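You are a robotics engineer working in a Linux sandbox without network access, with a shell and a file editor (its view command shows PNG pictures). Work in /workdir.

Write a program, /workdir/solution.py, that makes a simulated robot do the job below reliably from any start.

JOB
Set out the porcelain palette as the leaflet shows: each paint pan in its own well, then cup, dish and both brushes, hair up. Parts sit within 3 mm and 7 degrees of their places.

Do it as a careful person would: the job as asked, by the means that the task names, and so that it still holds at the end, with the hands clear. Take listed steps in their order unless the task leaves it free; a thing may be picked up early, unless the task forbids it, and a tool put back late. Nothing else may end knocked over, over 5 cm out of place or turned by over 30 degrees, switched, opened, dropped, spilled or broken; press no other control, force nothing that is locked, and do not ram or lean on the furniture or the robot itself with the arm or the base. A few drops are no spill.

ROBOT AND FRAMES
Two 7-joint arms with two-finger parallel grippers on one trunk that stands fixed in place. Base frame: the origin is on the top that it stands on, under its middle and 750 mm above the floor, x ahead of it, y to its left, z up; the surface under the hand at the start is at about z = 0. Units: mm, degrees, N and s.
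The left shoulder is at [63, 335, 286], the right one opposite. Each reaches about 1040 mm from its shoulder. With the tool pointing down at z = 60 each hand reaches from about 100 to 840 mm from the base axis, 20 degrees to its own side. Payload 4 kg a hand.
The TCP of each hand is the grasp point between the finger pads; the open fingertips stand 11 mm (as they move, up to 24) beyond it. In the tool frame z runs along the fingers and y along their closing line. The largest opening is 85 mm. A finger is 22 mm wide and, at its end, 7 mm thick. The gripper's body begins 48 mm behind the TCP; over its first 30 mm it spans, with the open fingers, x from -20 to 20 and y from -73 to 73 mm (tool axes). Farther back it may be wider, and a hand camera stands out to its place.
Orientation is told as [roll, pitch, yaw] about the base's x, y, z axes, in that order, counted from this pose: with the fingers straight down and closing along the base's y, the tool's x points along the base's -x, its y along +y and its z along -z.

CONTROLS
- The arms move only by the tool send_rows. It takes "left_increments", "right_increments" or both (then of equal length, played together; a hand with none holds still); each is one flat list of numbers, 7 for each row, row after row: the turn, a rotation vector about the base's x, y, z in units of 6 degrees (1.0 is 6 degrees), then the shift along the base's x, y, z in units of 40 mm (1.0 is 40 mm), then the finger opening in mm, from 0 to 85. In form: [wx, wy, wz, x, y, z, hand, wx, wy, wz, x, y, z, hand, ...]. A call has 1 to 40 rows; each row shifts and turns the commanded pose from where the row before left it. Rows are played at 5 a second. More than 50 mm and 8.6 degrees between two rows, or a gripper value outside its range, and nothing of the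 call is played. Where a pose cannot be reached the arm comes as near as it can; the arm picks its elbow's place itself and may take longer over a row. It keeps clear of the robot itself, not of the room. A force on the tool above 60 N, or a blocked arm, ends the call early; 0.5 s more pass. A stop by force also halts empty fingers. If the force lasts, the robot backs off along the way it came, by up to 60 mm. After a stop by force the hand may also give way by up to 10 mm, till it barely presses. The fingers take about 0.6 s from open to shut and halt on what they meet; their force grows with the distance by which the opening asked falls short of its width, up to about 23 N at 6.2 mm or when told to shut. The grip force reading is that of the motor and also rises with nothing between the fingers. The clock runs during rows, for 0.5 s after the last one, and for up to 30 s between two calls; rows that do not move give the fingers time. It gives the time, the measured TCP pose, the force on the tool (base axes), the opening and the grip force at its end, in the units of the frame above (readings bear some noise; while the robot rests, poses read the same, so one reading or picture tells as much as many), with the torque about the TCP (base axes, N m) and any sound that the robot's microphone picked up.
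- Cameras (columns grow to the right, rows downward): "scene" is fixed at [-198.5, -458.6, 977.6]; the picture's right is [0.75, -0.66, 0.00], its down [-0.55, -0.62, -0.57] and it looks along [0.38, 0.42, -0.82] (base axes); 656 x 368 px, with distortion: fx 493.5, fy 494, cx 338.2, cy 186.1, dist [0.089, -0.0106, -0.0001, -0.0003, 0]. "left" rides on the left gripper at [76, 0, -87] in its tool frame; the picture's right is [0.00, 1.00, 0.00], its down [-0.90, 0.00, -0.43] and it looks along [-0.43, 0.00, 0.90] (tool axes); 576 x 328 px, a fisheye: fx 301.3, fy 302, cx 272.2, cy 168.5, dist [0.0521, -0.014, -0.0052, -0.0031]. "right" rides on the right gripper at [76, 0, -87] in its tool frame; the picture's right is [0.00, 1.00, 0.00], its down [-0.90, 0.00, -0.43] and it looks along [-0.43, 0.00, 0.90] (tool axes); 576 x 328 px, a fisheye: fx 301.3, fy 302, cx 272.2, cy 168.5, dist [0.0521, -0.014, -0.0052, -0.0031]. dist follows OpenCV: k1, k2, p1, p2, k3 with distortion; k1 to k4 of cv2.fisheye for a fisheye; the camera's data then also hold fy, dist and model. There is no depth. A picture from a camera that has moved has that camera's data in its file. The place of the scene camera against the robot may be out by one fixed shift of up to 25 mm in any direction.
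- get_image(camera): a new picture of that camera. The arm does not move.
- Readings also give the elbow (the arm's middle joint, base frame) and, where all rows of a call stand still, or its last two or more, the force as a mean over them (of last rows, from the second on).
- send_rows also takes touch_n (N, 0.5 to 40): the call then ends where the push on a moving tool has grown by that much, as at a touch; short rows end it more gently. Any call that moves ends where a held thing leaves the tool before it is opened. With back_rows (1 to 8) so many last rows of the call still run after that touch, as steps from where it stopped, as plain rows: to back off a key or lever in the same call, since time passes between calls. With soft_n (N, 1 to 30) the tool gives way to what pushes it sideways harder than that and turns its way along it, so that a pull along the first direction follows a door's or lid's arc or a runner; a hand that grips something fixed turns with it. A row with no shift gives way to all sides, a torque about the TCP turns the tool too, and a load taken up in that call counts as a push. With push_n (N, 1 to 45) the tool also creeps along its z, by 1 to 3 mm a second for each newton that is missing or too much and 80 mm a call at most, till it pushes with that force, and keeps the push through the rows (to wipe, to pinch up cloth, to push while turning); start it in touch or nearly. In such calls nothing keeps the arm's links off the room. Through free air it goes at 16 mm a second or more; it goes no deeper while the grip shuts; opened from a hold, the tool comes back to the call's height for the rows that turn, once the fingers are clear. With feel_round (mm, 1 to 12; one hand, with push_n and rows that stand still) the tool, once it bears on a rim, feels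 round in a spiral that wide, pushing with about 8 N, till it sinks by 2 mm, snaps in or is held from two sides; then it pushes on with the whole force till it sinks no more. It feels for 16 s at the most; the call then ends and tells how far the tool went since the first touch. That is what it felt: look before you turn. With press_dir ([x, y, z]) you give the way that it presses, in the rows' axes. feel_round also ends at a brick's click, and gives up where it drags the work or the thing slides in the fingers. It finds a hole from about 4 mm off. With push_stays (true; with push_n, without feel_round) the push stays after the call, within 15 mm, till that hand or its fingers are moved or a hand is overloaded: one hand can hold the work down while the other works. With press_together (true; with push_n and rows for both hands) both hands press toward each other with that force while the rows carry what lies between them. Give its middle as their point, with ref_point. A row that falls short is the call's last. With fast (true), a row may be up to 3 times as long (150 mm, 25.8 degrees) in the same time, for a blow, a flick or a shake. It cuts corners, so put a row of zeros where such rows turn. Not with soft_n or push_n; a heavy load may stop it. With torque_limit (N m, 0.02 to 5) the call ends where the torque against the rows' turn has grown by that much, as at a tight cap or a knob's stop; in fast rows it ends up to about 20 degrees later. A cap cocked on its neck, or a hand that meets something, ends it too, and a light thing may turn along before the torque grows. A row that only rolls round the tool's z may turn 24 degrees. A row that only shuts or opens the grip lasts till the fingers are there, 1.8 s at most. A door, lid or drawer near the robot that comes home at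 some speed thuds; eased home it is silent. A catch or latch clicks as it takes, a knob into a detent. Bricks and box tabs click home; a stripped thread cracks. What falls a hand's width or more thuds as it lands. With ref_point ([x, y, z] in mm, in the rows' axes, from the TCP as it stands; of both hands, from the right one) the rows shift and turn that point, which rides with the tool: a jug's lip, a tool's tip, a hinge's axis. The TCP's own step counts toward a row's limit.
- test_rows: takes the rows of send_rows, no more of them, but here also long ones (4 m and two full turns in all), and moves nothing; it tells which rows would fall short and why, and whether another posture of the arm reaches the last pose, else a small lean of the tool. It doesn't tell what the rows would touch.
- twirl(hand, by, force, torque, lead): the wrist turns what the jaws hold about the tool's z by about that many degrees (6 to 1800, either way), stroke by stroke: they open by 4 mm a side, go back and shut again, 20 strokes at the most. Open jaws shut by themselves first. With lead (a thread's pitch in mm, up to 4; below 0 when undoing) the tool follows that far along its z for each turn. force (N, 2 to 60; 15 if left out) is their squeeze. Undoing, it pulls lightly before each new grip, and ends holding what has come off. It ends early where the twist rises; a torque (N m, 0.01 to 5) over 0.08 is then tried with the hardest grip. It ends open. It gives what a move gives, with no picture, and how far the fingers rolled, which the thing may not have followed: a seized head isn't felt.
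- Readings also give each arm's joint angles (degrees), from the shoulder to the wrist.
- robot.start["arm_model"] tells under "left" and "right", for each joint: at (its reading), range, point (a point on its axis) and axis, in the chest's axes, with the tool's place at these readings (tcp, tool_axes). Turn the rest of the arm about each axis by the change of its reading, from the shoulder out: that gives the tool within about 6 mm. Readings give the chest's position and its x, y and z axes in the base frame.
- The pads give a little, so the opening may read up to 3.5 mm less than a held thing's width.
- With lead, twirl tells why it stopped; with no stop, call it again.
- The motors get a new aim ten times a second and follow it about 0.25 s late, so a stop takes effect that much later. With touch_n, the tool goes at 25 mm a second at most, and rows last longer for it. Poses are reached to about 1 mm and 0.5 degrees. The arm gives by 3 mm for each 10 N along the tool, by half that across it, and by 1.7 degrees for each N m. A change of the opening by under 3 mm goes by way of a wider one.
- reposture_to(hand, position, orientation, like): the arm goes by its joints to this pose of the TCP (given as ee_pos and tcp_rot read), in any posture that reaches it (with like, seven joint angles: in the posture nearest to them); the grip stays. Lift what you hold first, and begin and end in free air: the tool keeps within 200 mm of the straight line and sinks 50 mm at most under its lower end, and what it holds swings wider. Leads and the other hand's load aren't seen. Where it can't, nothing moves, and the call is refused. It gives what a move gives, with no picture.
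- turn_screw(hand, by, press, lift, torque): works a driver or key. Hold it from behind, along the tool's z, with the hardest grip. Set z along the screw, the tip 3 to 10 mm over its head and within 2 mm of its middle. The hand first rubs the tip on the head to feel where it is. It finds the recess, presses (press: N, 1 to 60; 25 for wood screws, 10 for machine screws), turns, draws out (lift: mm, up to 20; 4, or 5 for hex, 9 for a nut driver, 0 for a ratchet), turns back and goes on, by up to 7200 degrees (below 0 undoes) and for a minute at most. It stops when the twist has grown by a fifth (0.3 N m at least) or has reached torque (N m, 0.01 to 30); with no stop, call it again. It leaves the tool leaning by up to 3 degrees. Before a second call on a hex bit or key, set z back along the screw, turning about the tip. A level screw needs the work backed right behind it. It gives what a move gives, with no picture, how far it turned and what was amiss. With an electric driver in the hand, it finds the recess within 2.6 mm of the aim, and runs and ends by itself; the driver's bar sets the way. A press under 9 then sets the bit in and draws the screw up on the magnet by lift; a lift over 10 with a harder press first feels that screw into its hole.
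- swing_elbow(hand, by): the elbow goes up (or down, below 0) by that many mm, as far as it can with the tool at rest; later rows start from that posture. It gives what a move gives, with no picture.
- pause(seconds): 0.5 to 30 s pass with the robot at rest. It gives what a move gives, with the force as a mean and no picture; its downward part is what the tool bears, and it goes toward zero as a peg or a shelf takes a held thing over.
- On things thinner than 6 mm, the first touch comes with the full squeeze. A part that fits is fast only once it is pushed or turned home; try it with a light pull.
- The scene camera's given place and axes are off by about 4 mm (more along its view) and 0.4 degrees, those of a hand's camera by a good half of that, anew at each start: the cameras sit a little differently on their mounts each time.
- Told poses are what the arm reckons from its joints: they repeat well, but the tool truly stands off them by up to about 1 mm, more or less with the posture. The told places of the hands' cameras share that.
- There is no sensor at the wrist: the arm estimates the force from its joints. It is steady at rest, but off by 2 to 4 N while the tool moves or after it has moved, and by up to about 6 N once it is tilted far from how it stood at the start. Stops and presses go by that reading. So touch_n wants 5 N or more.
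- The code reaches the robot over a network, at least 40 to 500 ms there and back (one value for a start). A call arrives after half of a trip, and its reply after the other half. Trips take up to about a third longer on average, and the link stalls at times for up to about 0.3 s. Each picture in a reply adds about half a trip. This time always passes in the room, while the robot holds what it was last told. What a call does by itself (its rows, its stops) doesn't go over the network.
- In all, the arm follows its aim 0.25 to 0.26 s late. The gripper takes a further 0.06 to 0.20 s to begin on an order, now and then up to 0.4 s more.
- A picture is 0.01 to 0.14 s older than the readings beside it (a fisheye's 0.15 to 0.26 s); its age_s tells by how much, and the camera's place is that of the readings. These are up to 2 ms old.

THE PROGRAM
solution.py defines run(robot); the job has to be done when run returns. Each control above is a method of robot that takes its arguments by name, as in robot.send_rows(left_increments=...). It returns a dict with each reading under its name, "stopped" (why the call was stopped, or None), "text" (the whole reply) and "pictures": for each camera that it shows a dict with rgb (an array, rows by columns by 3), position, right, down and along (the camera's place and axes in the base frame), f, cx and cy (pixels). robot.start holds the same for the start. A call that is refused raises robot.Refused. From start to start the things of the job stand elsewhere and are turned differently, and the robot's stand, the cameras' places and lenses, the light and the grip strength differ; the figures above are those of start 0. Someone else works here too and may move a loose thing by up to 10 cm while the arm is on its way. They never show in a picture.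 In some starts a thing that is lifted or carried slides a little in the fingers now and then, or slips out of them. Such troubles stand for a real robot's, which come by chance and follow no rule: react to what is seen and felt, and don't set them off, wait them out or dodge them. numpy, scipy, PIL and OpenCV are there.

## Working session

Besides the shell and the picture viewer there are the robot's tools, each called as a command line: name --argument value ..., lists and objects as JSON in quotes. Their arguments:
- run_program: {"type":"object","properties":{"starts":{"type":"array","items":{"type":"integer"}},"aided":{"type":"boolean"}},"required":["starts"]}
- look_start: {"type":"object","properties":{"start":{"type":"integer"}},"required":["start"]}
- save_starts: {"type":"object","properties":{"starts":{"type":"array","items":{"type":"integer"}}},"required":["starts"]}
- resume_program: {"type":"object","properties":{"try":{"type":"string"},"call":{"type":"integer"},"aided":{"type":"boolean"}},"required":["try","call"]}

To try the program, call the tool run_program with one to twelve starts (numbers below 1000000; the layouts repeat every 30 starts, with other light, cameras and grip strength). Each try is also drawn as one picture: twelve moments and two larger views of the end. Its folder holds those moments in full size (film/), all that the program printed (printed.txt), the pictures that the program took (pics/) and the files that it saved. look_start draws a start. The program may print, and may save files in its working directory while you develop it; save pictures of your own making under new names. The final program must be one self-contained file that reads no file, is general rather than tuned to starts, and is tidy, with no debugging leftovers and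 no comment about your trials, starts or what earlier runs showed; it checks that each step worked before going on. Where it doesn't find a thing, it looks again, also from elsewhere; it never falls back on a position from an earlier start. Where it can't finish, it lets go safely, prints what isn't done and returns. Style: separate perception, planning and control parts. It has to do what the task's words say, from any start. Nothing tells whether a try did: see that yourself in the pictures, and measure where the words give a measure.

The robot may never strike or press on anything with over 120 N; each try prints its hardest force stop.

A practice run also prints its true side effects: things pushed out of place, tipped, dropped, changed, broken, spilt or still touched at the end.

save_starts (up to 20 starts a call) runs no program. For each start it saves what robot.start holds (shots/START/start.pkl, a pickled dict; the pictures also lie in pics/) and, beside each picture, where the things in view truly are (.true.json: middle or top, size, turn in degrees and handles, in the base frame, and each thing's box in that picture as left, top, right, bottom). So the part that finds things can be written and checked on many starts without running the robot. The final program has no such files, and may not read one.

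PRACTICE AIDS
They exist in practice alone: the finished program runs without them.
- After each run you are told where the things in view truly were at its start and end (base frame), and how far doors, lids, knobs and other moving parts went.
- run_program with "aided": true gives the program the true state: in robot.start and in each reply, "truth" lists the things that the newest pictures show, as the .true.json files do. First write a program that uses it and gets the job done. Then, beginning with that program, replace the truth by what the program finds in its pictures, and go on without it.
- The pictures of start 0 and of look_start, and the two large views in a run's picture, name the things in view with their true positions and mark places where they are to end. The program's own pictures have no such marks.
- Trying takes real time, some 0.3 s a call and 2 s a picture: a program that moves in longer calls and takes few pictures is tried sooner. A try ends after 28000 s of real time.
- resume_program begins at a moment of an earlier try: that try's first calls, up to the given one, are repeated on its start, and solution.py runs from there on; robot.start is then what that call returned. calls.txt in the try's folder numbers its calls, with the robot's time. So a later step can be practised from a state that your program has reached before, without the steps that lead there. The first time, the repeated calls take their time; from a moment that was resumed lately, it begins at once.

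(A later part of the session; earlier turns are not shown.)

```bash
cd /workdir && cat src/34_search.py src/40_world.py
```

```text
# ----------------------------------------------------------------------------
# Perception: searching views for things
# ----------------------------------------------------------------------------


def level_grid(low, high, step, height):
    """Points over the table; the first index runs along x and the second along y."""
    x, y = np.meshgrid(np.arange(low[0], high[0], step), np.arange(low[1], high[1], step), indexing="ij")
    return np.stack([x, y, np.full_like(x, height)], -1)


def share_of_views(views, grid, test, blockers=()):
    """For each point, the share of the views in which its colour passes a test; NaN if unseen."""
    passed, seen = np.zeros(grid.shape[:2]), np.zeros(grid.shape[:2])
    for view in views:
        sees = view.sees(grid, blockers)
        seen += sees
        passed += sees & test(view.colours(grid))
    return np.where(seen > 0, passed / np.maximum(seen, 1), np.nan)


def best_pattern(grid, values, patches, yaws):
    """Where a pattern of patches (x, y, length, width, weight) collects most of a map's values."""
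    step = grid[1, 0, 0] - grid[0, 0, 0]
    best = (-np.inf, None)
    for yaw in yaws:
        reach = int(max(math.hypot(abs(x) + length / 2, abs(y) + width / 2)
                        for x, y, length, width, _ in patches) / step) + 1
        local = carry(turn(-Z * yaw), level_grid((-reach, -reach), (reach + 1, reach + 1), 1.0, 0) * step)
        kernel = 0
        for x, y, length, width, weight in patches:
            cover = np.clip(((length / 2, width / 2) - np.abs(local[..., :2] - (x, y))) / step + 0.5, 0, 1).prod(-1)
            kernel = kernel + weight * cover / cover.sum()
        scores = cv2.filter2D(values.astype(np.float32), -1, kernel.astype(np.float32), borderType=cv2.BORDER_CONSTANT)
        index = np.unravel_index(scores.argmax(), scores.shape)
        if scores[index] > best[0]:
            best = (float(scores[index]), flat_pose(*grid[index][:2], 0, yaw))
    return best


def find_table(views):
    """The table's low and high corners in x and y, as far as the views show it."""
    grid = level_grid((100, -1100), (1100, 1100), 6.0, 0)
    labels, _ = ndimage.label(ndimage.binary_opening(share_of_views(views, grid, is_table) > 0.55, iterations=2))
    if not labels.any():
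        return None
    top = labels == np.bincount(labels[labels > 0]).argmax()
    x = grid[top.sum(1) > 0.25 * top.sum(1).max(), 0, 0]
    y = grid[0, top.sum(0) > 0.35 * top.sum(0).max(), 1]
    return np.array([0.0, y.min()]), np.array([x.max(), y.max()])


def find_leaflet(views, table):
    """The middle of the leaflet's lower edge, with x pointing behind it."""
    grid = level_grid(*table, 3.0, 0)
    white = np.nan_to_num(share_of_views(views, grid, is_white))
    ends = [(10, sign * (LEAFLET_WIDTH / 2 + 15), 20, 30, -0.2) for sign in (1, -1)]
    patches = [(10, 0, 20, LEAFLET_WIDTH, 1.0), (-10, 0, 20, LEAFLET_WIDTH, -0.6)] + ends
    score, foot = best_pattern(grid, white, patches, np.arange(-30, 31, 2))
    return foot if score > 0.5 else None


def find_palette(views, table, blockers):
    """The palette's rough pose: a white oblong, turned so that its sockets' holes fall on dark spots."""
    grid = level_grid(*table, 3.0, PALETTE_TOP)
    white = np.nan_to_num(share_of_views(views, grid, is_white, blockers), nan=0.3)
    length, width = PALETTE.size[:2]
    patches = [(0, 0, length - 40, width - 40, 0.2)]
    for sign, (inset, weight) in itertools.product((1, -1), ((-6, 0.2), (6, -0.25))):
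        patches += [(sign * (length / 2 + inset), 0, 12, width, weight), (0, sign * (width / 2 + inset), length, 12, weight)]
    score, pose = best_pattern(grid, white, patches, np.arange(0, 180, 2))
    if score < 0.45:
        return None

    def hole_darkness(palette):
        total = 0.0
        for view, name in itertools.product(views, BRUSH_NAMES):
            around = level_grid((-10, -10), (11, 11), 2.0, SOCKET_TOP) + np.r_[SEATS[name][1][:2, 3], 0]
            points = carry(palette, around)
            if view.sees(points, blockers).all():
                brightness = view.colours(points)[..., 1]
                total += 1 - np.percentile(brightness, 5) / np.percentile(brightness, 80)
        return total

    return max((pose, pose @ turn(Z * 180)), key=hole_darkness)


class EdgeMap:
    """A view seen from above, with its edges as complex numbers of twice their direction."""

    HEIGHT, STEP, BORDER = 15.0, 1.5, 60

    def __init__(self, view, table):
        self.eye = view.eye
        border = self.STEP * self.BORDER
        reach = min(1.3 * self.eye[2], 480) + border
        low = np.maximum(self.eye[:2] - reach, table[0] - border)
        high = np.maximum(np.minimum(self.eye[:2] + reach, table[1] + border), low + 20)
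        coarse = level_grid(low, high, 4 * self.STEP, self.HEIGHT)
        self.grid = cv2.resize(coarse, None, fx=4, fy=4)
        rgb = view.sample(cv2.resize(view.project(coarse).astype(np.float32), None, fx=8, fy=8))
        rgb = cv2.GaussianBlur(rgb, (0, 0), 1.0)
        along_y, along_x = (cv2.Sobel(rgb, -1, *order, scale=0.25 / self.STEP) for order in ((1, 0), (0, 1)))
        parts = [cv2.transform(part, np.ones((1, 3))) for part in (along_x ** 2 - along_y ** 2, 2 * along_x * along_y)]
        real, imaginary, self.rgb = (cv2.resize(image, self.grid.shape[1::-1], interpolation=cv2.INTER_AREA)
                                     for image in (*parts, rgb))
        self.strength = np.hypot(real, imaginary)
        self.field = (real + 1j * imaginary) / (self.strength + 15.0)
        on_table = ((self.grid[..., :2] > low + border) & (self.grid[..., :2] < high - border - 12)).all(-1)
        self.usable = on_table & (cv2.resize(view.frames(coarse).astype(np.float32), None, fx=4, fy=4) > 0.99)

    def nearby(self, values, width):
        """The mean of a map over a square of that many mm round each point."""
        return ndimage.uniform_filter(np.asarray(values, np.float32), int(width / self.STEP) | 1)

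    def matches(self, sides, height, yaws, seeds, least, apart, plain=()):
        """Flat poses at which all sides of an outline lie on edges, and the plain points on none."""
        scale = (self.eye[2] - self.HEIGHT) / max(self.eye[2] - height, 0.6 * self.eye[2])
        cells = np.flatnonzero(seeds & self.usable)

        def at(values, points):
            offsets = np.round(points[:, :2] * scale / self.STEP).astype(int) @ (values.shape[1], 1)
            return values.ravel().take(offsets[:, None] + cells, mode="clip")

        rough = self.strength / (self.strength + 400.0)
        best, best_yaw = np.zeros(len(cells)), np.zeros(len(cells))
        for yaw in yaws:
            spin = turn(Z * yaw)
            scores = []
            for side in sides:
                expected = ((carry(spin, side[:, 2]) @ (1, -1j, 0)) ** 2).astype(np.complex64)
                scores.append((at(self.field, carry(spin, side[:, 0])) * expected[:, None]).real.mean(0))
            score = 0.6 * np.mean(scores, 0) + 0.4 * np.min(scores, 0)
            if len(plain):
                score -= 0.5 * at(rough, carry(spin, plain)).mean(0)
            best_yaw[score > best] = yaw
            best = np.maximum(best, score)
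        places = self.eye + (self.grid.reshape(-1, 3)[cells] - self.eye) / scale
        found = []
        while len(best) and best.max() > least:
            index = best.argmax()
            found.append((float(best[index]), flat_pose(*places[index, :2], 0, best_yaw[index])))
            best[np.linalg.norm(places - places[index], axis=1) < apart] = 0
        return found


def sides_of(outline):
    """The straight sides of a rectangle's outline."""
    return [outline[outline[:, 2] @ out > 0.5] for out in (X, -X, Y, -Y)]


def lying(flat, axis_height):
    """The pose of a brush whose handle has its middle at a flat pose, with the hair along its x."""
    return flat @ shift(-HANDLE_LENGTH / 2, 0, axis_height) @ turn(Y * 90)


@dataclass
class Sighting:
    kind: Kind
    pose: np.ndarray
    strength: float
    distance: float
    name: str = None
    misfits: np.ndarray = None


FLAT_SPREAD = (4, 4, 0.01, 0.01, 0.01, 8)


def table_around(view, kind, pose, blockers):
    """The share of a ring round a thing that shows bare table, and the table's colour there."""
    ring = carry(pose, rectangle(Z * kind.size[2] / 2, kind.size[0] + 26, kind.size[1] + 26, 3.0)[:, 0])
    colours = view.colours(ring)[view.sees(ring, [*blockers, kind.box(pose, 2)])]
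    bare = colours[is_table(colours)]
    return len(bare) / max(len(colours), 12), np.median(bare, 0) if len(bare) else None


def shows_whole(view, kind, pose, blockers):
    outline, _ = shape_of(kind, carry(inverse(pose), view.eye))
    return view.slant(place_of(pose)) < 52 and view.sees(carry(pose, outline[:, 0]), blockers).mean() > 0.93


def standing_candidates(edges, kind):
    bare = edges.nearby(is_table(edges.rgb), 90) > 0.3
    if kind is PAN:
        seeds = bare & (edges.nearby(edges.strength, 5) < 500) & (edges.nearby(np.abs(edges.field), 36) > 0.2)
        sides = sides_of(rectangle(0 * Z, 20.0, 31.0, 5.0))
        return edges.matches(sides, 15.0, range(0, 180, 10), seeds, 0.45, 17, PAINT_CORE[::3])
    if kind is DISH:
        seeds = bare & (edges.nearby(is_pale(edges.rgb), 40) > 0.6)
        return edges.matches(sides_of(rectangle(0 * Z, 48.0, 48.0, 7.0)), 20.0, range(0, 90, 6), seeds, 0.6, 40)
    seeds = bare & (edges.nearby(is_bluish(edges.rgb), 55) > 0.1)
    return edges.matches(np.split(circle(0 * Z, 24.0, 36), 6), 50.0, [0], seeds, 0.65, 40)


def spot_standing(view, edges, kind, blockers):
    """Sightings of pans, the cup or the dish standing on the table."""
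    sightings = []
    for strength, guess in standing_candidates(edges, kind):
        if not shows_whole(view, kind, guess, blockers):
            continue
        bare, table_colour = table_around(view, kind, guess, blockers)
        if bare < 0.5:
            continue
        distance = gap_between(view.pose, guess)
        reach = 900 / distance + 1
        fit = fit_pose(view, kind, guess, FLAT_SPREAD, (reach, reach / 2 + 1, 2), blockers)
        pose = fit.pose if fit.support > 0.3 and gap_between(fit.pose, guess) < 5 else guess
        sighting = Sighting(kind, pose, strength, distance, None if kind is PAN else kind.name)
        if kind is PAN:
            sighting.misfits = paint_misfits(np.median(view.colours(carry(pose, PAINT_CORE)), 0), table_colour)
        sightings.append(sighting)
    return sightings


def spot_brushes(view, edges, blockers):
    """Sightings of brushes that lie on their rest or on the table."""
    flanks = sides_of(rectangle(0 * Z, HANDLE_LENGTH, BRUSH.size[0], 8.0))[2:]
    sides = [half for flank in flanks for half in np.array_split(flank, 2)]
    sightings = []
    for name, is_handle in zip(BRUSH_NAMES, (is_scarlet, is_black)):
        handle = is_handle(edges.rgb)
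        seeds = handle & (edges.nearby(handle, 24) < 0.6)
        for strength, flat in edges.matches(sides, edges.HEIGHT, np.arange(0, 180, 2.5), seeds, 0.6, 20)[:10]:
            beside = carry(flat, [(x, y, edges.HEIGHT) for x in range(-40, 41, 5) for y in (-12, 12)])
            on_rest, on_table = (test(view.colours(beside)).mean() for test in (is_wood, is_table))
            if on_rest + on_table < 0.7:
                continue
            height = AXIS_ON_REST if on_rest > 0.4 else BRUSH.size[0] / 2
            flat[:2, 3] += (flat[:2, 3] - view.eye[:2]) * (edges.HEIGHT - height) / (view.eye[2] - edges.HEIGHT)
            guess = along_handle(view, flat, height, is_handle, blockers)
            if guess is None or not shows_whole(view, BRUSH, guess, blockers):
                continue
            fit = fit_pose(view, BRUSH, guess, (0.01, 3, 3, 2, 0.01, 0.01), (4, 3, 2), blockers)
            if fit.support > 0.5:
                sightings.append(Sighting(BRUSH, fit.pose, strength, gap_between(view.pose, fit.pose), name))
                break
    return sightings


def along_handle(view, flat, axis_height, is_handle, blockers):
    """Slides along a line to where a whole handle lies, and tells by the ferrule where the hair is."""
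    line = carry(flat, level_grid((-160, -3), (161, 3.1), 1.0, axis_height))
    colours = view.colours(line)
    handle = is_handle(colours).mean(1) > 0.25
    length = int(HANDLE_LENGTH)
    window = np.r_[np.full(8, -1.0), np.ones(length), np.full(8, -1.0)]
    scores = np.correlate(handle.astype(float), window)[25:-25]
    start = int(np.flatnonzero(scores >= scores.max() - 0.5).mean()) + 33
    if scores.max() < 0.8 * length or not view.sees(line[start - 22:start + length + 22], blockers).all():
        return None
    before, after = (colours[end:end + 18] for end in (start - 21, start + length + 3))
    lead = is_table(before).mean() - is_table(after).mean()
    if abs(lead) < 0.3:
        return None
    return lying(flat @ shift(start + length / 2 - 160.5) @ turn(Z * (0 if lead > 0 else 180)), axis_height)


def spot_things(view, table, blockers):
    """All that a view shows; of two sightings that overlap, the larger or clearer one counts."""
    edges = EdgeMap(view, table)
    sightings = spot_brushes(view, edges, blockers)
    for kinds in ((CUP, DISH), (PAN,)):
        found = [sighting for kind in kinds for sighting in spot_standing(view, edges, kind, blockers)]
        for new in sorted(found, key=lambda sighting: -sighting.strength):
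            top = carry(new.pose, Z * (new.kind.size[2] - 1))
            if not any(old.kind.box(old.pose, 6).hides(view.eye, top) for old in sightings):
                sightings.append(new)
    return sightings


# ----------------------------------------------------------------------------
# Perception: what is known about the table
# ----------------------------------------------------------------------------

CLOSE_VIEW = 300.0


@dataclass(eq=False)
class Part:
    """A loose part that has been seen. Pans have no name of their own: their colours decide."""
    kind: Kind
    pose: np.ndarray
    name: str
    seen_from: float
    trust: int = 0
    misfits: np.ndarray = 0.0

    def top(self):
        return carry(self.pose, Z * min(self.kind.size[2], HANDLE_LENGTH / 2))


class World:
    def __init__(self, table, leaflet, palette):
        behind_leaflet = leaflet[0, 3] + LEAFLET_DEPTH
        self.table = (table[0], np.array([max(table[1][0], behind_leaflet), table[1][1]]))
        self.leaflet, self.palette = leaflet, palette
        self.rest = None
        self.parts = []
        self.placed = []

    def seat(self, name):
        return self.palette @ SEATS[name][1]

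    def placed_boxes(self, margin):
        return [SEATS[name][0].box(self.seat(name), margin) for name in self.placed]

    def screens(self):
        """What may stand between a camera and the palette."""
        return [leaflet_box(self.leaflet), *fixed_robot_boxes(), *self.placed_boxes(2.0)]

    def table_screens(self):
        """What may stand between a camera and the table top."""
        return [*self.screens(), PALETTE.box(self.palette @ shift(z=2)), *socket_boxes(self.palette)]

    def take_in(self, view):
        """Brings the parts up to date with a view, and gives those that it shows."""
        screens = self.table_screens()
        shown = [self.register(sighting) for sighting in spot_things(view, self.table, screens)]
        for part in self.parts:
            others = [other.kind.box(other.pose) for other in self.parts if other is not part]
            if (part not in shown and gap_between(view.pose, part.pose) < CLOSE_VIEW
                    and view.slant(part.top()) < 42 and shows_whole(view, part.kind, part.pose, screens + others)):
                part.trust -= 1
        self.parts = [part for part in self.parts if part.trust > 0]
        self.locate_rest()
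        return shown

    def register(self, sighting):
        alike = [part for part in self.parts if (part.kind, part.name) == (sighting.kind, sighting.name)]
        part = min(alike, key=lambda part: gap_between(part.pose, sighting.pose), default=None)
        if part is None or gap_between(part.pose, sighting.pose) > (40 if part.kind is BRUSH else 15):
            part = Part(sighting.kind, sighting.pose, sighting.name, sighting.distance)
            self.parts.append(part)
        if sighting.distance < max(part.seen_from, CLOSE_VIEW):
            part.pose, part.seen_from = sighting.pose, sighting.distance
        if sighting.kind is PAN:
            part.misfits = part.misfits + sighting.misfits
        part.trust = min(part.trust + 1, 3)
        return part

    def locate_rest(self):
        """The rest lies under the brushes, the red one on its right half."""
        middles = []
        for name, aside in zip(BRUSH_NAMES, (25, -25)):
            brush = self.part_named(name)
            if brush is not None and abs(brush.pose[2, 3] - AXIS_ON_REST) < 2:
                hair = brush.pose[:3, 2]
                middle = carry(brush.pose, Z * REST_MIDDLE) + np.cross(Z, hair) * aside
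                middles.append((brush.seen_from, flat_pose(*middle[:2], 0, bearing_of(hair))))
        if middles:
            self.rest = min(middles, key=lambda middle: middle[0])[1]

    def part_named(self, name):
        if name not in PAN_NAMES:
            return max((part for part in self.parts if part.name == name),
                       key=lambda part: (part.trust, -part.seen_from), default=None)
        wanted = [pan for pan in PAN_NAMES if pan not in self.placed or pan == name]
        pans = [part for part in self.parts if part.kind is PAN]
        costs = np.full((len(wanted), len(pans) + len(wanted)), 3.0)
        for column, pan in enumerate(pans):
            misfits = pan.misfits - pan.misfits.min()
            costs[:, column] = misfits[[PAN_NAMES.index(other) for other in wanted]] - 0.3 * pan.trust
        column = linear_sum_assignment(costs)[1][wanted.index(name)]
        return pans[column] if column < len(pans) else None

    def forget(self, part):
        self.parts = [other for other in self.parts if other is not part]

    def missing(self):
        return [name for name in SEATS if name not in self.placed and self.part_named(name) is None]

    def obstacles(self, apart_from=None):
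        """Everything that a hand has to keep clear of, with room for what is uncertain."""
        (_, right), (far, left) = self.table
        level = np.eye(4)
        boxes = [Box(level, (-500, -2000, -100), (2000, 2000, 0)),
                 Box(level, (far - 5, -2000, 0), (2000, 2000, 2000)),
                 Box(level, (-500, -2000, 0), (2000, right + 5, 2000)),
                 Box(level, (-500, left + 100, 0), (2000, 2000, 2000)),
                 leaflet_box(self.leaflet).grown(5), PALETTE.box(self.palette), *socket_boxes(self.palette),
                 *(box.grown(8) for box in fixed_robot_boxes()), *self.placed_boxes(1.0)]
        boxes += [part.kind.box(part.pose, 1.5) for part in self.parts if part is not apart_from]
        if self.rest is not None:
            length, width, height = REST.size
            boxes.append(Box(self.rest, (-length / 2, -width / 2, 0), (length / 2, width / 2, REST_PLATE)))
            boxes += [Box(self.rest, (sign * 44, -width / 2, 0), (sign * length / 2, width / 2, height))
                      for sign in (1, -1)]
        return boxes
```

```bash
cd /workdir && cat src/50_planning.py src/60_control.py
```

```text
# ----------------------------------------------------------------------------
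# Planning
# ----------------------------------------------------------------------------
# The fingers always close along a level line, so five numbers, a stance, give the tool's pose:
# x, y and z of the TCP, the bearing of the camera's side, and the lean of the fingers toward it.

HOVER_DISTANCE = 70.0
CARRY_HEIGHT = 40.0
BRUSH_GRIP_AT = 65.0
GRIP_HEIGHTS = {PAN: 7.5, DISH: 9.0, CUP: 28.0}


def tool_axes(stances):
    bearing, lean = np.radians(np.asarray(stances, float)[..., 3:]).T
    ahead = np.stack([np.cos(bearing), np.sin(bearing), 0 * bearing], -1)
    cosine, sine = np.cos(lean)[..., None], np.sin(lean)[..., None]
    return np.stack([cosine * ahead + sine * Z, np.cross(ahead, Z), sine * ahead - cosine * Z], -1)


def tool_pose(stance):
    return make_pose(stance[:3], tool_axes(stance))


def stance_of(pose, side):
    """The stance nearest to a pose, its bearing within half a turn of the arm's own."""
    ahead = unit(np.cross(Z, pose[:3, 1]))
    outward = bearing_of(pose[:3, 3] - WRIST_TO_TCP * pose[:3, 2] - SHOULDERS[side])
    lean = math.degrees(math.atan2(pose[:3, 2] @ ahead, -pose[2, 2]))
    return np.array([*pose[:3, 3], outward + wrap(bearing_of(ahead) - outward), lean])


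def raised(stance, height):
    return stance + np.array([0, 0, height, 0, 0])


def backed_off(stance, distance):
    return stance - np.r_[tool_axes(stance)[:, 2] * distance, 0, 0]


def stance_with_camera_over(point, height, bearing, lean=0.0):
    """A stance from which the hand's camera has a point on the table in the middle of its picture."""
    axes = tool_axes([0, 0, 0, bearing, lean])
    sight = axes @ (-0.36, 0, 0.93)
    return np.r_[np.r_[point[:2], 0] + sight * height / sight[2] - axes @ (76, 0, -87), bearing, lean]


def parking_stance(side):
    return np.array([340.0, SIDES[side] * 320.0, 500.0, 0.0, 0.0])


def survey_stances(side):
    """Stances from which one hand's camera sees its half of the table."""
    mirror = (1, SIDES[side], 1, SIDES[side], 1)
    return np.array([(330, 325, 330, 10, 0), (500, 320, 330, 0, 0), (480, 60, 330, -20, 0),
                     (320, 100, 330, -40, 0), (330, 260, 330, 80, 0)], float) * mirror


def search_points(table, first):
    """Points to look at for a lost part: round a likely place, then all over the table."""
    (_, right), (far, left) = table
    points = [np.array([x, y]) for x in np.arange(120, far - 80, 170) for y in np.arange(right + 120, left, 190)]
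    if first is None:
        return sorted(points, key=lambda point: point[1])
    return [first[:2], first[:2]] + sorted(points, key=lambda point: np.linalg.norm(point - first[:2]))


def in_steps(stances, length, angle):
    """A path cut into steps of at most that length and angle, without its first stance."""
    steps = []
    for start, end in zip(stances, stances[1:]):
        change = end - start
        count = math.ceil(max(np.linalg.norm(change[:3]) / length, np.linalg.norm(change[3:]) / angle, 1e-6))
        steps += [start + change * step / count for step in range(1, count + 1)]
    return np.array(steps)


def arm_posture(side, stances):
    """The wrist, and the elbow when it stands upright, for each stance."""
    wrist = stances[:, :3] - WRIST_TO_TCP * tool_axes(stances)[:, :, 2]
    span = np.linalg.norm(wrist - SHOULDERS[side], axis=1, keepdims=True)
    toward = (wrist - SHOULDERS[side]) / span
    along = np.minimum((span ** 2 + UPPER_ARM ** 2 - FOREARM ** 2) / (2 * span), UPPER_ARM)
    upward = unit(Z - toward * toward[:, 2:])
    return wrist, SHOULDERS[side] + toward * along + upward * np.sqrt(UPPER_ARM ** 2 - along ** 2)


def strain(side, stances):
    """How near each stance takes the arm to its limits: 0 is at ease, over 1 is out of range."""
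    stances = np.atleast_2d(stances)
    wrist, elbow = arm_posture(side, stances)
    axes, reach = tool_axes(stances), wrist - SHOULDERS[side]
    span = np.linalg.norm(reach, axis=1)
    outward = np.degrees(np.arctan2(reach[:, 1], reach[:, 0]))
    forearm, hinge = unit(wrist - elbow), unit(np.cross(Z, reach))
    cosine = (forearm * axes[:, :, 2]).sum(1, keepdims=True)
    swung = hinge - (hinge * axes[:, :, 2]).sum(1, keepdims=True) / (1.001 + cosine) * (forearm + axes[:, :, 2])
    twist = np.degrees(np.arccos(np.clip(-(unit(swung) * axes[:, :, 1]).sum(1), -1, 1)))
    bend = np.degrees(np.arccos(np.clip(cosine[:, 0], -1, 1)))
    return np.max([0 * span, (320 - span) / 58, (span - 640) / 75, (bend - 92) / 20, (twist - 90) / 55,
                   (np.abs(stances[:, 3] - outward) - 90) / 60, (np.abs(outward) - 90) / 30], 0)


def hand_balls(opening):
    """Balls (x, y, z, radius) that fill the hand and its camera up to the wrist, in the tool's frame."""
    tip, gap = fingertip(opening), opening / 2
    finger = [(x, gap + 3.5, tip - back, 3.5) for x in (-7.5, 0, 7.5) for back in (3.5, 11, 19)]
    finger += [(x, gap + out, tip - back, radius) for x in (-5, 5)
               for out, back, radius in ((6, 29, 9), (13, 45, 15), (19, 62, 20))]
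    finger.append((0, 28 + gap / 3, -72, 28))
    body = [(0, 0, -85, 42), (0, 0, -125, 48), (45, 0, -112, 30), (80, 0, -97, 34), (42, 0, -165, 46)]
    body += [(0, 0, -back, 52) for back in (170, 215, 260, WRIST_TO_TCP)]
    return np.array(finger + [(x, -y, z, radius) for x, y, z, radius in finger] + body)


def load_balls(kind, held):
    """Points all over a held thing, as balls without size."""
    x, y, z = kind.size
    spans = [np.linspace(low, high, math.ceil((high - low) / 20) + 1)
             for low, high in ((-x / 2, x / 2), (-y / 2, y / 2), (0, z))]
    points = carry(held, list(itertools.product(*spans)))
    return np.c_[points, np.zeros(len(points))]


@dataclass(eq=False)
class Grasp:
    side: str
    stance: np.ndarray
    width: float
    held: np.ndarray
    cost: float
    opening: float = 0.0


def grip_stance(point, corner_height, bearing, lean, width):
    """The stance that has the pads on a point, with their lowest corner at a height."""
    axes = tool_axes([0, 0, 0, bearing, lean])
    tip = np.r_[point[:2], corner_height + FINGER_WIDTH / 2 * abs(axes[2, 0])]
    tip += unit(np.cross(Z, axes[:, 1])) * np.clip(lean / 5, -6, 6)
    return np.r_[tip - axes[:, 2] * fingertip(width), bearing, lean]


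def ways_to_grip(part, deep):
    """Stances, widths and costs of the ways to grip a part; deep grips won't fit into a well."""
    if part.kind is BRUSH:
        point, hair = carry(part.pose, Z * BRUSH_GRIP_AT), bearing_of(part.pose[:3, 2])
        corner = max(point[2] - 9.5, 1.2)
        for (bearing, sign), lean in itertools.product(((hair, -1), (hair + 180, 1)), (30, 22, 38, 45)):
            yield (grip_stance(point, corner, bearing, sign * lean, BRUSH.size[0]), BRUSH.size[0],
                   abs(lean - 30) / 30 + (sign > 0))
        return
    corner = part.pose[2, 3] + (GRIP_HEIGHTS[part.kind] if not deep or part.kind is CUP else 2.5)
    leans = (0, 10, -10, 20, -20) + ((30, -30, 40, -40) if deep else ())
    for quarter, lean in itertools.product(np.arange(0, 4, 1 / 3 if part.kind is CUP else 1), leans):
        width = part.kind.size[1 - int(quarter) % 2]
        stance = grip_stance(place_of(part.pose), corner, yaw_of(part.pose) + 90 * quarter, lean, width)
        yield stance, width, (lean / 15) ** 2 + 0.5 * (width > min(part.kind.size[:2]))


def retreat_from(stance):
    """Where an empty hand goes after letting go."""
    return backed_off(stance, HOVER_DISTANCE)


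class Planner:
    """Chooses grasps, releases and routes for one part among the present obstacles."""

    def __init__(self, world, part=None):
        self.world, self.part = world, part
        boxes = world.obstacles(apart_from=part)
        self.middles = np.array([box.pose[:3, 3] for box in boxes])
        self.axes = np.array([box.pose[:3, :3] for box in boxes])
        self.halves = np.array([box.half for box in boxes])
        self.paddings = np.array([[box.padding] for box in boxes])

    def distances(self, points):
        """How far each point is from the nearest obstacle."""
        excess = np.abs((points.reshape(1, -1, 3) - self.middles[:, None]) @ self.axes) - self.halves[:, None]
        return (np.linalg.norm(np.maximum(excess, 0), axis=2) - self.paddings).min(0).reshape(points.shape[:-1])

    def clearance(self, stances, balls):
        stances = np.atleast_2d(stances)
        points = stances[:, None, :3] + balls[:, :3] @ tool_axes(stances).transpose(0, 2, 1)
        return float((self.distances(points) - balls[:, 3]).min())

    def can_slide(self, side, stance, opening):
        """Whether the open hand can go to and from a stance along its fingers."""
        way = np.array([backed_off(stance, distance) for distance in (0, 8, 20, 40, HOVER_DISTANCE)])
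        return strain(side, way).max() <= 1 and self.clearance(way, hand_balls(opening)) > 0.8

    def grasps(self, part, stances_now, deep=False):
        """The grasps that the arms can make, the easiest first."""
        found = []
        for (stance, width, cost), side in itertools.product(ways_to_grip(part, deep), SIDES):
            pose = tool_pose(stance)
            stance = stance_of(pose, side)
            effort = strain(side, stance)[0]
            if effort > 1:
                continue
            for narrowing, gap in enumerate((11, 7, 4.5)):
                if self.can_slide(side, stance, width + 2 * gap):
                    change = np.abs(backed_off(stance, HOVER_DISTANCE) - stances_now[side])
                    cost += 1.5 * effort ** 2 + 0.4 * narrowing ** 2 + 0.6 * min(change.sum() / 60, 1)
                    found.append(Grasp(side, stance, width, inverse(pose) @ part.pose, cost, width + 2 * gap))
                    break
        return sorted(found, key=lambda grasp: grasp.cost)

    def releases(self, grasp, kind, goal):
        """Costs and stances at which a grasp can let its part go at a goal, the easiest first."""
        if kind is BRUSH and goal[2, 2] > 0.9:
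            poses = [upright_brush_tool(goal, grasp.held, bearing) for bearing in ANY_TURN]
        else:
            turns = (0,) if kind is BRUSH else kind.same_at
            poses = [goal @ turn(Z * angle) @ inverse(grasp.held) for angle in turns]
        stances = np.array([stance_of(pose, grasp.side) for pose in poses])
        efforts = strain(grasp.side, stances)
        costs = 1.5 * efforts ** 2 + np.abs(stances[:, 3] - grasp.stance[3]) / 200
        for index in np.argsort(costs):
            stance = stances[index]
            if (efforts[index] <= 1 and strain(grasp.side, raised(stance, CARRY_HEIGHT))[0] <= 1
                    and self.can_slide(grasp.side, stance, release_opening(grasp.width))):
                yield costs[index], stance

    def transfers(self, grasps, kind, goal):
        """Pairs of a grasp and a release that take a part to a goal, the easiest first."""
        found = []
        for grasp in grasps:
            if len(found) >= 3 and grasp.cost > min(cost for cost, _, _ in found):
                break
            found += [(grasp.cost + cost, grasp, stance)
                      for cost, stance in itertools.islice(self.releases(grasp, kind, goal), 2)]
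        return [(grasp, stance) for _, grasp, stance in sorted(found, key=lambda entry: entry[0])]

    def free_spots(self, kind, near):
        """Poses on open table where a part could wait, the nearest first."""
        grid = level_grid((180, -400), (500, 401), 30.0, 22.0).reshape(-1, 3)
        room = max(kind.size) / 2 + 30
        grid = grid[self.distances(grid + Z * room) >= room * 0.97]
        for point in grid[np.argsort(np.linalg.norm(grid[:, :2] - near[:2], axis=1))]:
            for yaw in range(0, 360 if kind is BRUSH else 180, 180 if kind is CUP else 30):
                flat = flat_pose(*point[:2], 0, yaw)
                yield lying(flat, BRUSH.size[0] / 2) if kind is BRUSH else flat

    def viewpoints(self, side, point, height, spin=0.0):
        """Stances from which a hand's camera looks at a point, with its wrist turned by about spin."""
        options = []
        for bearing, lean, higher, inward in itertools.product(range(0, 360, 20), (0, 15, -15, -30, 30), (0, 70), (0, 70)):
            aim = point[:2] + inward * unit((380, SHOULDERS[side][1] / 2) - point[:2])
            stance = stance_of(tool_pose(stance_with_camera_over(aim, height + higher, bearing, lean)), side)
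            turned = stance[3] - bearing_of(stance[:3] - SHOULDERS[side])
            options.append((abs(turned - spin) / 40 + abs(lean - 5) / 25 + higher / 70 + inward / 50, stance))
        efforts = strain(side, np.array([stance for _, stance in options]))
        for index in np.argsort([cost for cost, _ in options] + efforts):
            stance = options[index][1]
            if efforts[index] < 0.9 and self.clearance(stance, hand_balls(FULL_OPENING)) > 20:
                yield stance

    def routes(self, side, start, goal, balls):
        """Clear paths from one stance to another: straight up, across, maybe by a waypoint, and down."""
        waypoints = [None] + list(level_grid((180, -360), (540, 361), 80.0, 0).reshape(-1, 3)[:, :2])
        ways = []
        for rise, waypoint in itertools.product((0, 35, 90, 200), waypoints):
            floor = min(start[2], goal[2]) + rise
            across = [raised(stance, max(floor - stance[2], 0)) for stance in (start, goal)]
            if waypoint is not None:
                first, second = (np.linalg.norm(stance[:2] - waypoint) for stance in across)
                middle = across[0] + (across[1] - across[0]) * first / (first + second + 1e-6)
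                across.insert(1, np.r_[waypoint, middle[2:]])
            length = np.linalg.norm(np.diff(across, axis=0)[:, :3], axis=1).sum()
            ways.append((length + 3 * rise + 30 * (waypoint is not None), across))
        limit = max(1.05, strain(side, start)[0] + 0.05)
        room = min(7.0, self.clearance([raised(start, 100), raised(goal, 100)], balls) - 2)
        for _, across in sorted(ways, key=lambda way: way[0]):
            path = [start, *across, goal]
            if (strain(side, in_steps(path, 30, 15)).max() <= limit
                    and self.clearance(in_steps([across[0], *across], 60, 25), balls) > room
                    and self.clearance(in_steps(across, 12, 6), balls) > room):
                yield path[1:]


def upright_brush_tool(goal, held, bearing):
    """The tool's pose, at a bearing, that stands a held brush upright with its end at a goal."""
    axes = tool_axes([0, 0, 0, bearing, math.degrees(math.atan2(held[0, 2], -held[2, 2]))])
    return make_pose(place_of(goal) - axes @ place_of(held), axes)


def release_opening(width):
    return width + 9


# ----------------------------------------------------------------------------
# Control
# ----------------------------------------------------------------------------

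ROW_SHIFT, ROW_TURN, MOST_ROWS = 40.0, 6.0, 40
HOME_JOINTS = [0, -5, 0, 85, 0, 100, 0]


class Setback(Exception):
    """A step didn't work out; the part at hand has to be looked for and tried anew."""


class Hand:
    """One arm with its gripper and camera. Every move starts from the measured pose."""

    def __init__(self, robot, side):
        self.robot, self.side = robot, side
        self.reply = robot.start
        self.asked_opening = FULL_OPENING
        picture = robot.start["pictures"].get(side) or robot.get_image(camera=side)["pictures"][side]
        self.mount = Mount(inverse(self.pose) @ camera_pose(picture))

    def reading(self, name):
        return self.reply[f"{self.side}_{name}"]

    @property
    def pose(self):
        axes = Rotation.from_euler("xyz", self.reading("tcp_rot"), degrees=True).as_matrix()
        return make_pose(self.reading("ee_pos"), axes) @ TOOL_DOWN

    @property
    def stance(self):
        return stance_of(self.pose, self.side)

    @property
    def width(self):
        return float(self.reading("grip_width"))

    def elbow_drift(self):
        return float(np.linalg.norm(arm_posture(self.side, self.stance[None])[1][0] - self.reading("elbow")))

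    def look(self):
        picture = self.robot.get_image(camera=self.side)["pictures"][self.side]
        return View(picture, self.mount, self.width)

    def rows(self, poses, opening):
        rows = []
        for start, end in zip([self.pose, *poses], poses):
            rows.append([*turn_between(start, end) / ROW_TURN, *(end - start)[:3, 3] / ROW_SHIFT, opening])
        return rows

    def increments(self, rows):
        return {f"{self.side}_increments": [round(float(value), 5) for row in rows for value in row]}

    def send(self, rows, **options):
        """Plays rows and tells why they were stopped, or None."""
        for first in range(0, len(rows), MOST_ROWS):
            self.reply = self.robot.send_rows(**self.increments(rows[first:first + MOST_ROWS]), **options)
            if self.reply["stopped"]:
                break
        return self.reply["stopped"]

    def still(self, count):
        return [[0, 0, 0, 0, 0, 0, self.asked_opening]] * count

    def can_follow(self, path):
        """Asks the robot whether every stance of a path is within reach."""
        path = [self.stance, *path]
        coarse = (in_steps(path, 80 * scale, 20 * scale) for scale in itertools.count(1))
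        poses = [tool_pose(step) for step in next(steps for steps in coarse if len(steps) <= MOST_ROWS)]
        try:
            return "every row is in reach" in self.robot.test_rows(**self.increments(self.rows(poses, 50)))
        except self.robot.Refused:
            return False

    def move(self, path, opening=None, step=36.0, settle=1, **options):
        """Follows a path of stances, easing into its end, and tells why it was stopped, or None."""
        if opening is not None:
            self.asked_opening = opening
        steps = list(in_steps([self.stance, *path], step, 7.5))
        if step > 10:
            steps.insert(-1, 0.25 * [self.stance, *steps][-2] + 0.75 * steps[-1])
        rows = self.rows([tool_pose(stance) for stance in steps], self.asked_opening)
        return self.send(rows + self.still(settle), **options)

    def move_to_touch(self, stance, step, force):
        return self.move([stance], step=step, touch_n=force) is not None

    def set_fingers(self, opening):
        self.asked_opening = opening
        self.send(self.still(3))

    def feel_for_hole(self, radius):
        self.send(self.still(2), push_n=8, feel_round=radius, press_dir=[0, 0, -1])

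    def unwind(self):
        """Goes by the joints to the parking stance, with the elbow up and the wrist untwisted."""
        position = [float(value) for value in parking_stance(self.side)[:3]]
        self.reply = self.robot.reposture_to(hand=self.side, position=position, orientation=[0, 0, 180],
                                             like=HOME_JOINTS)
```

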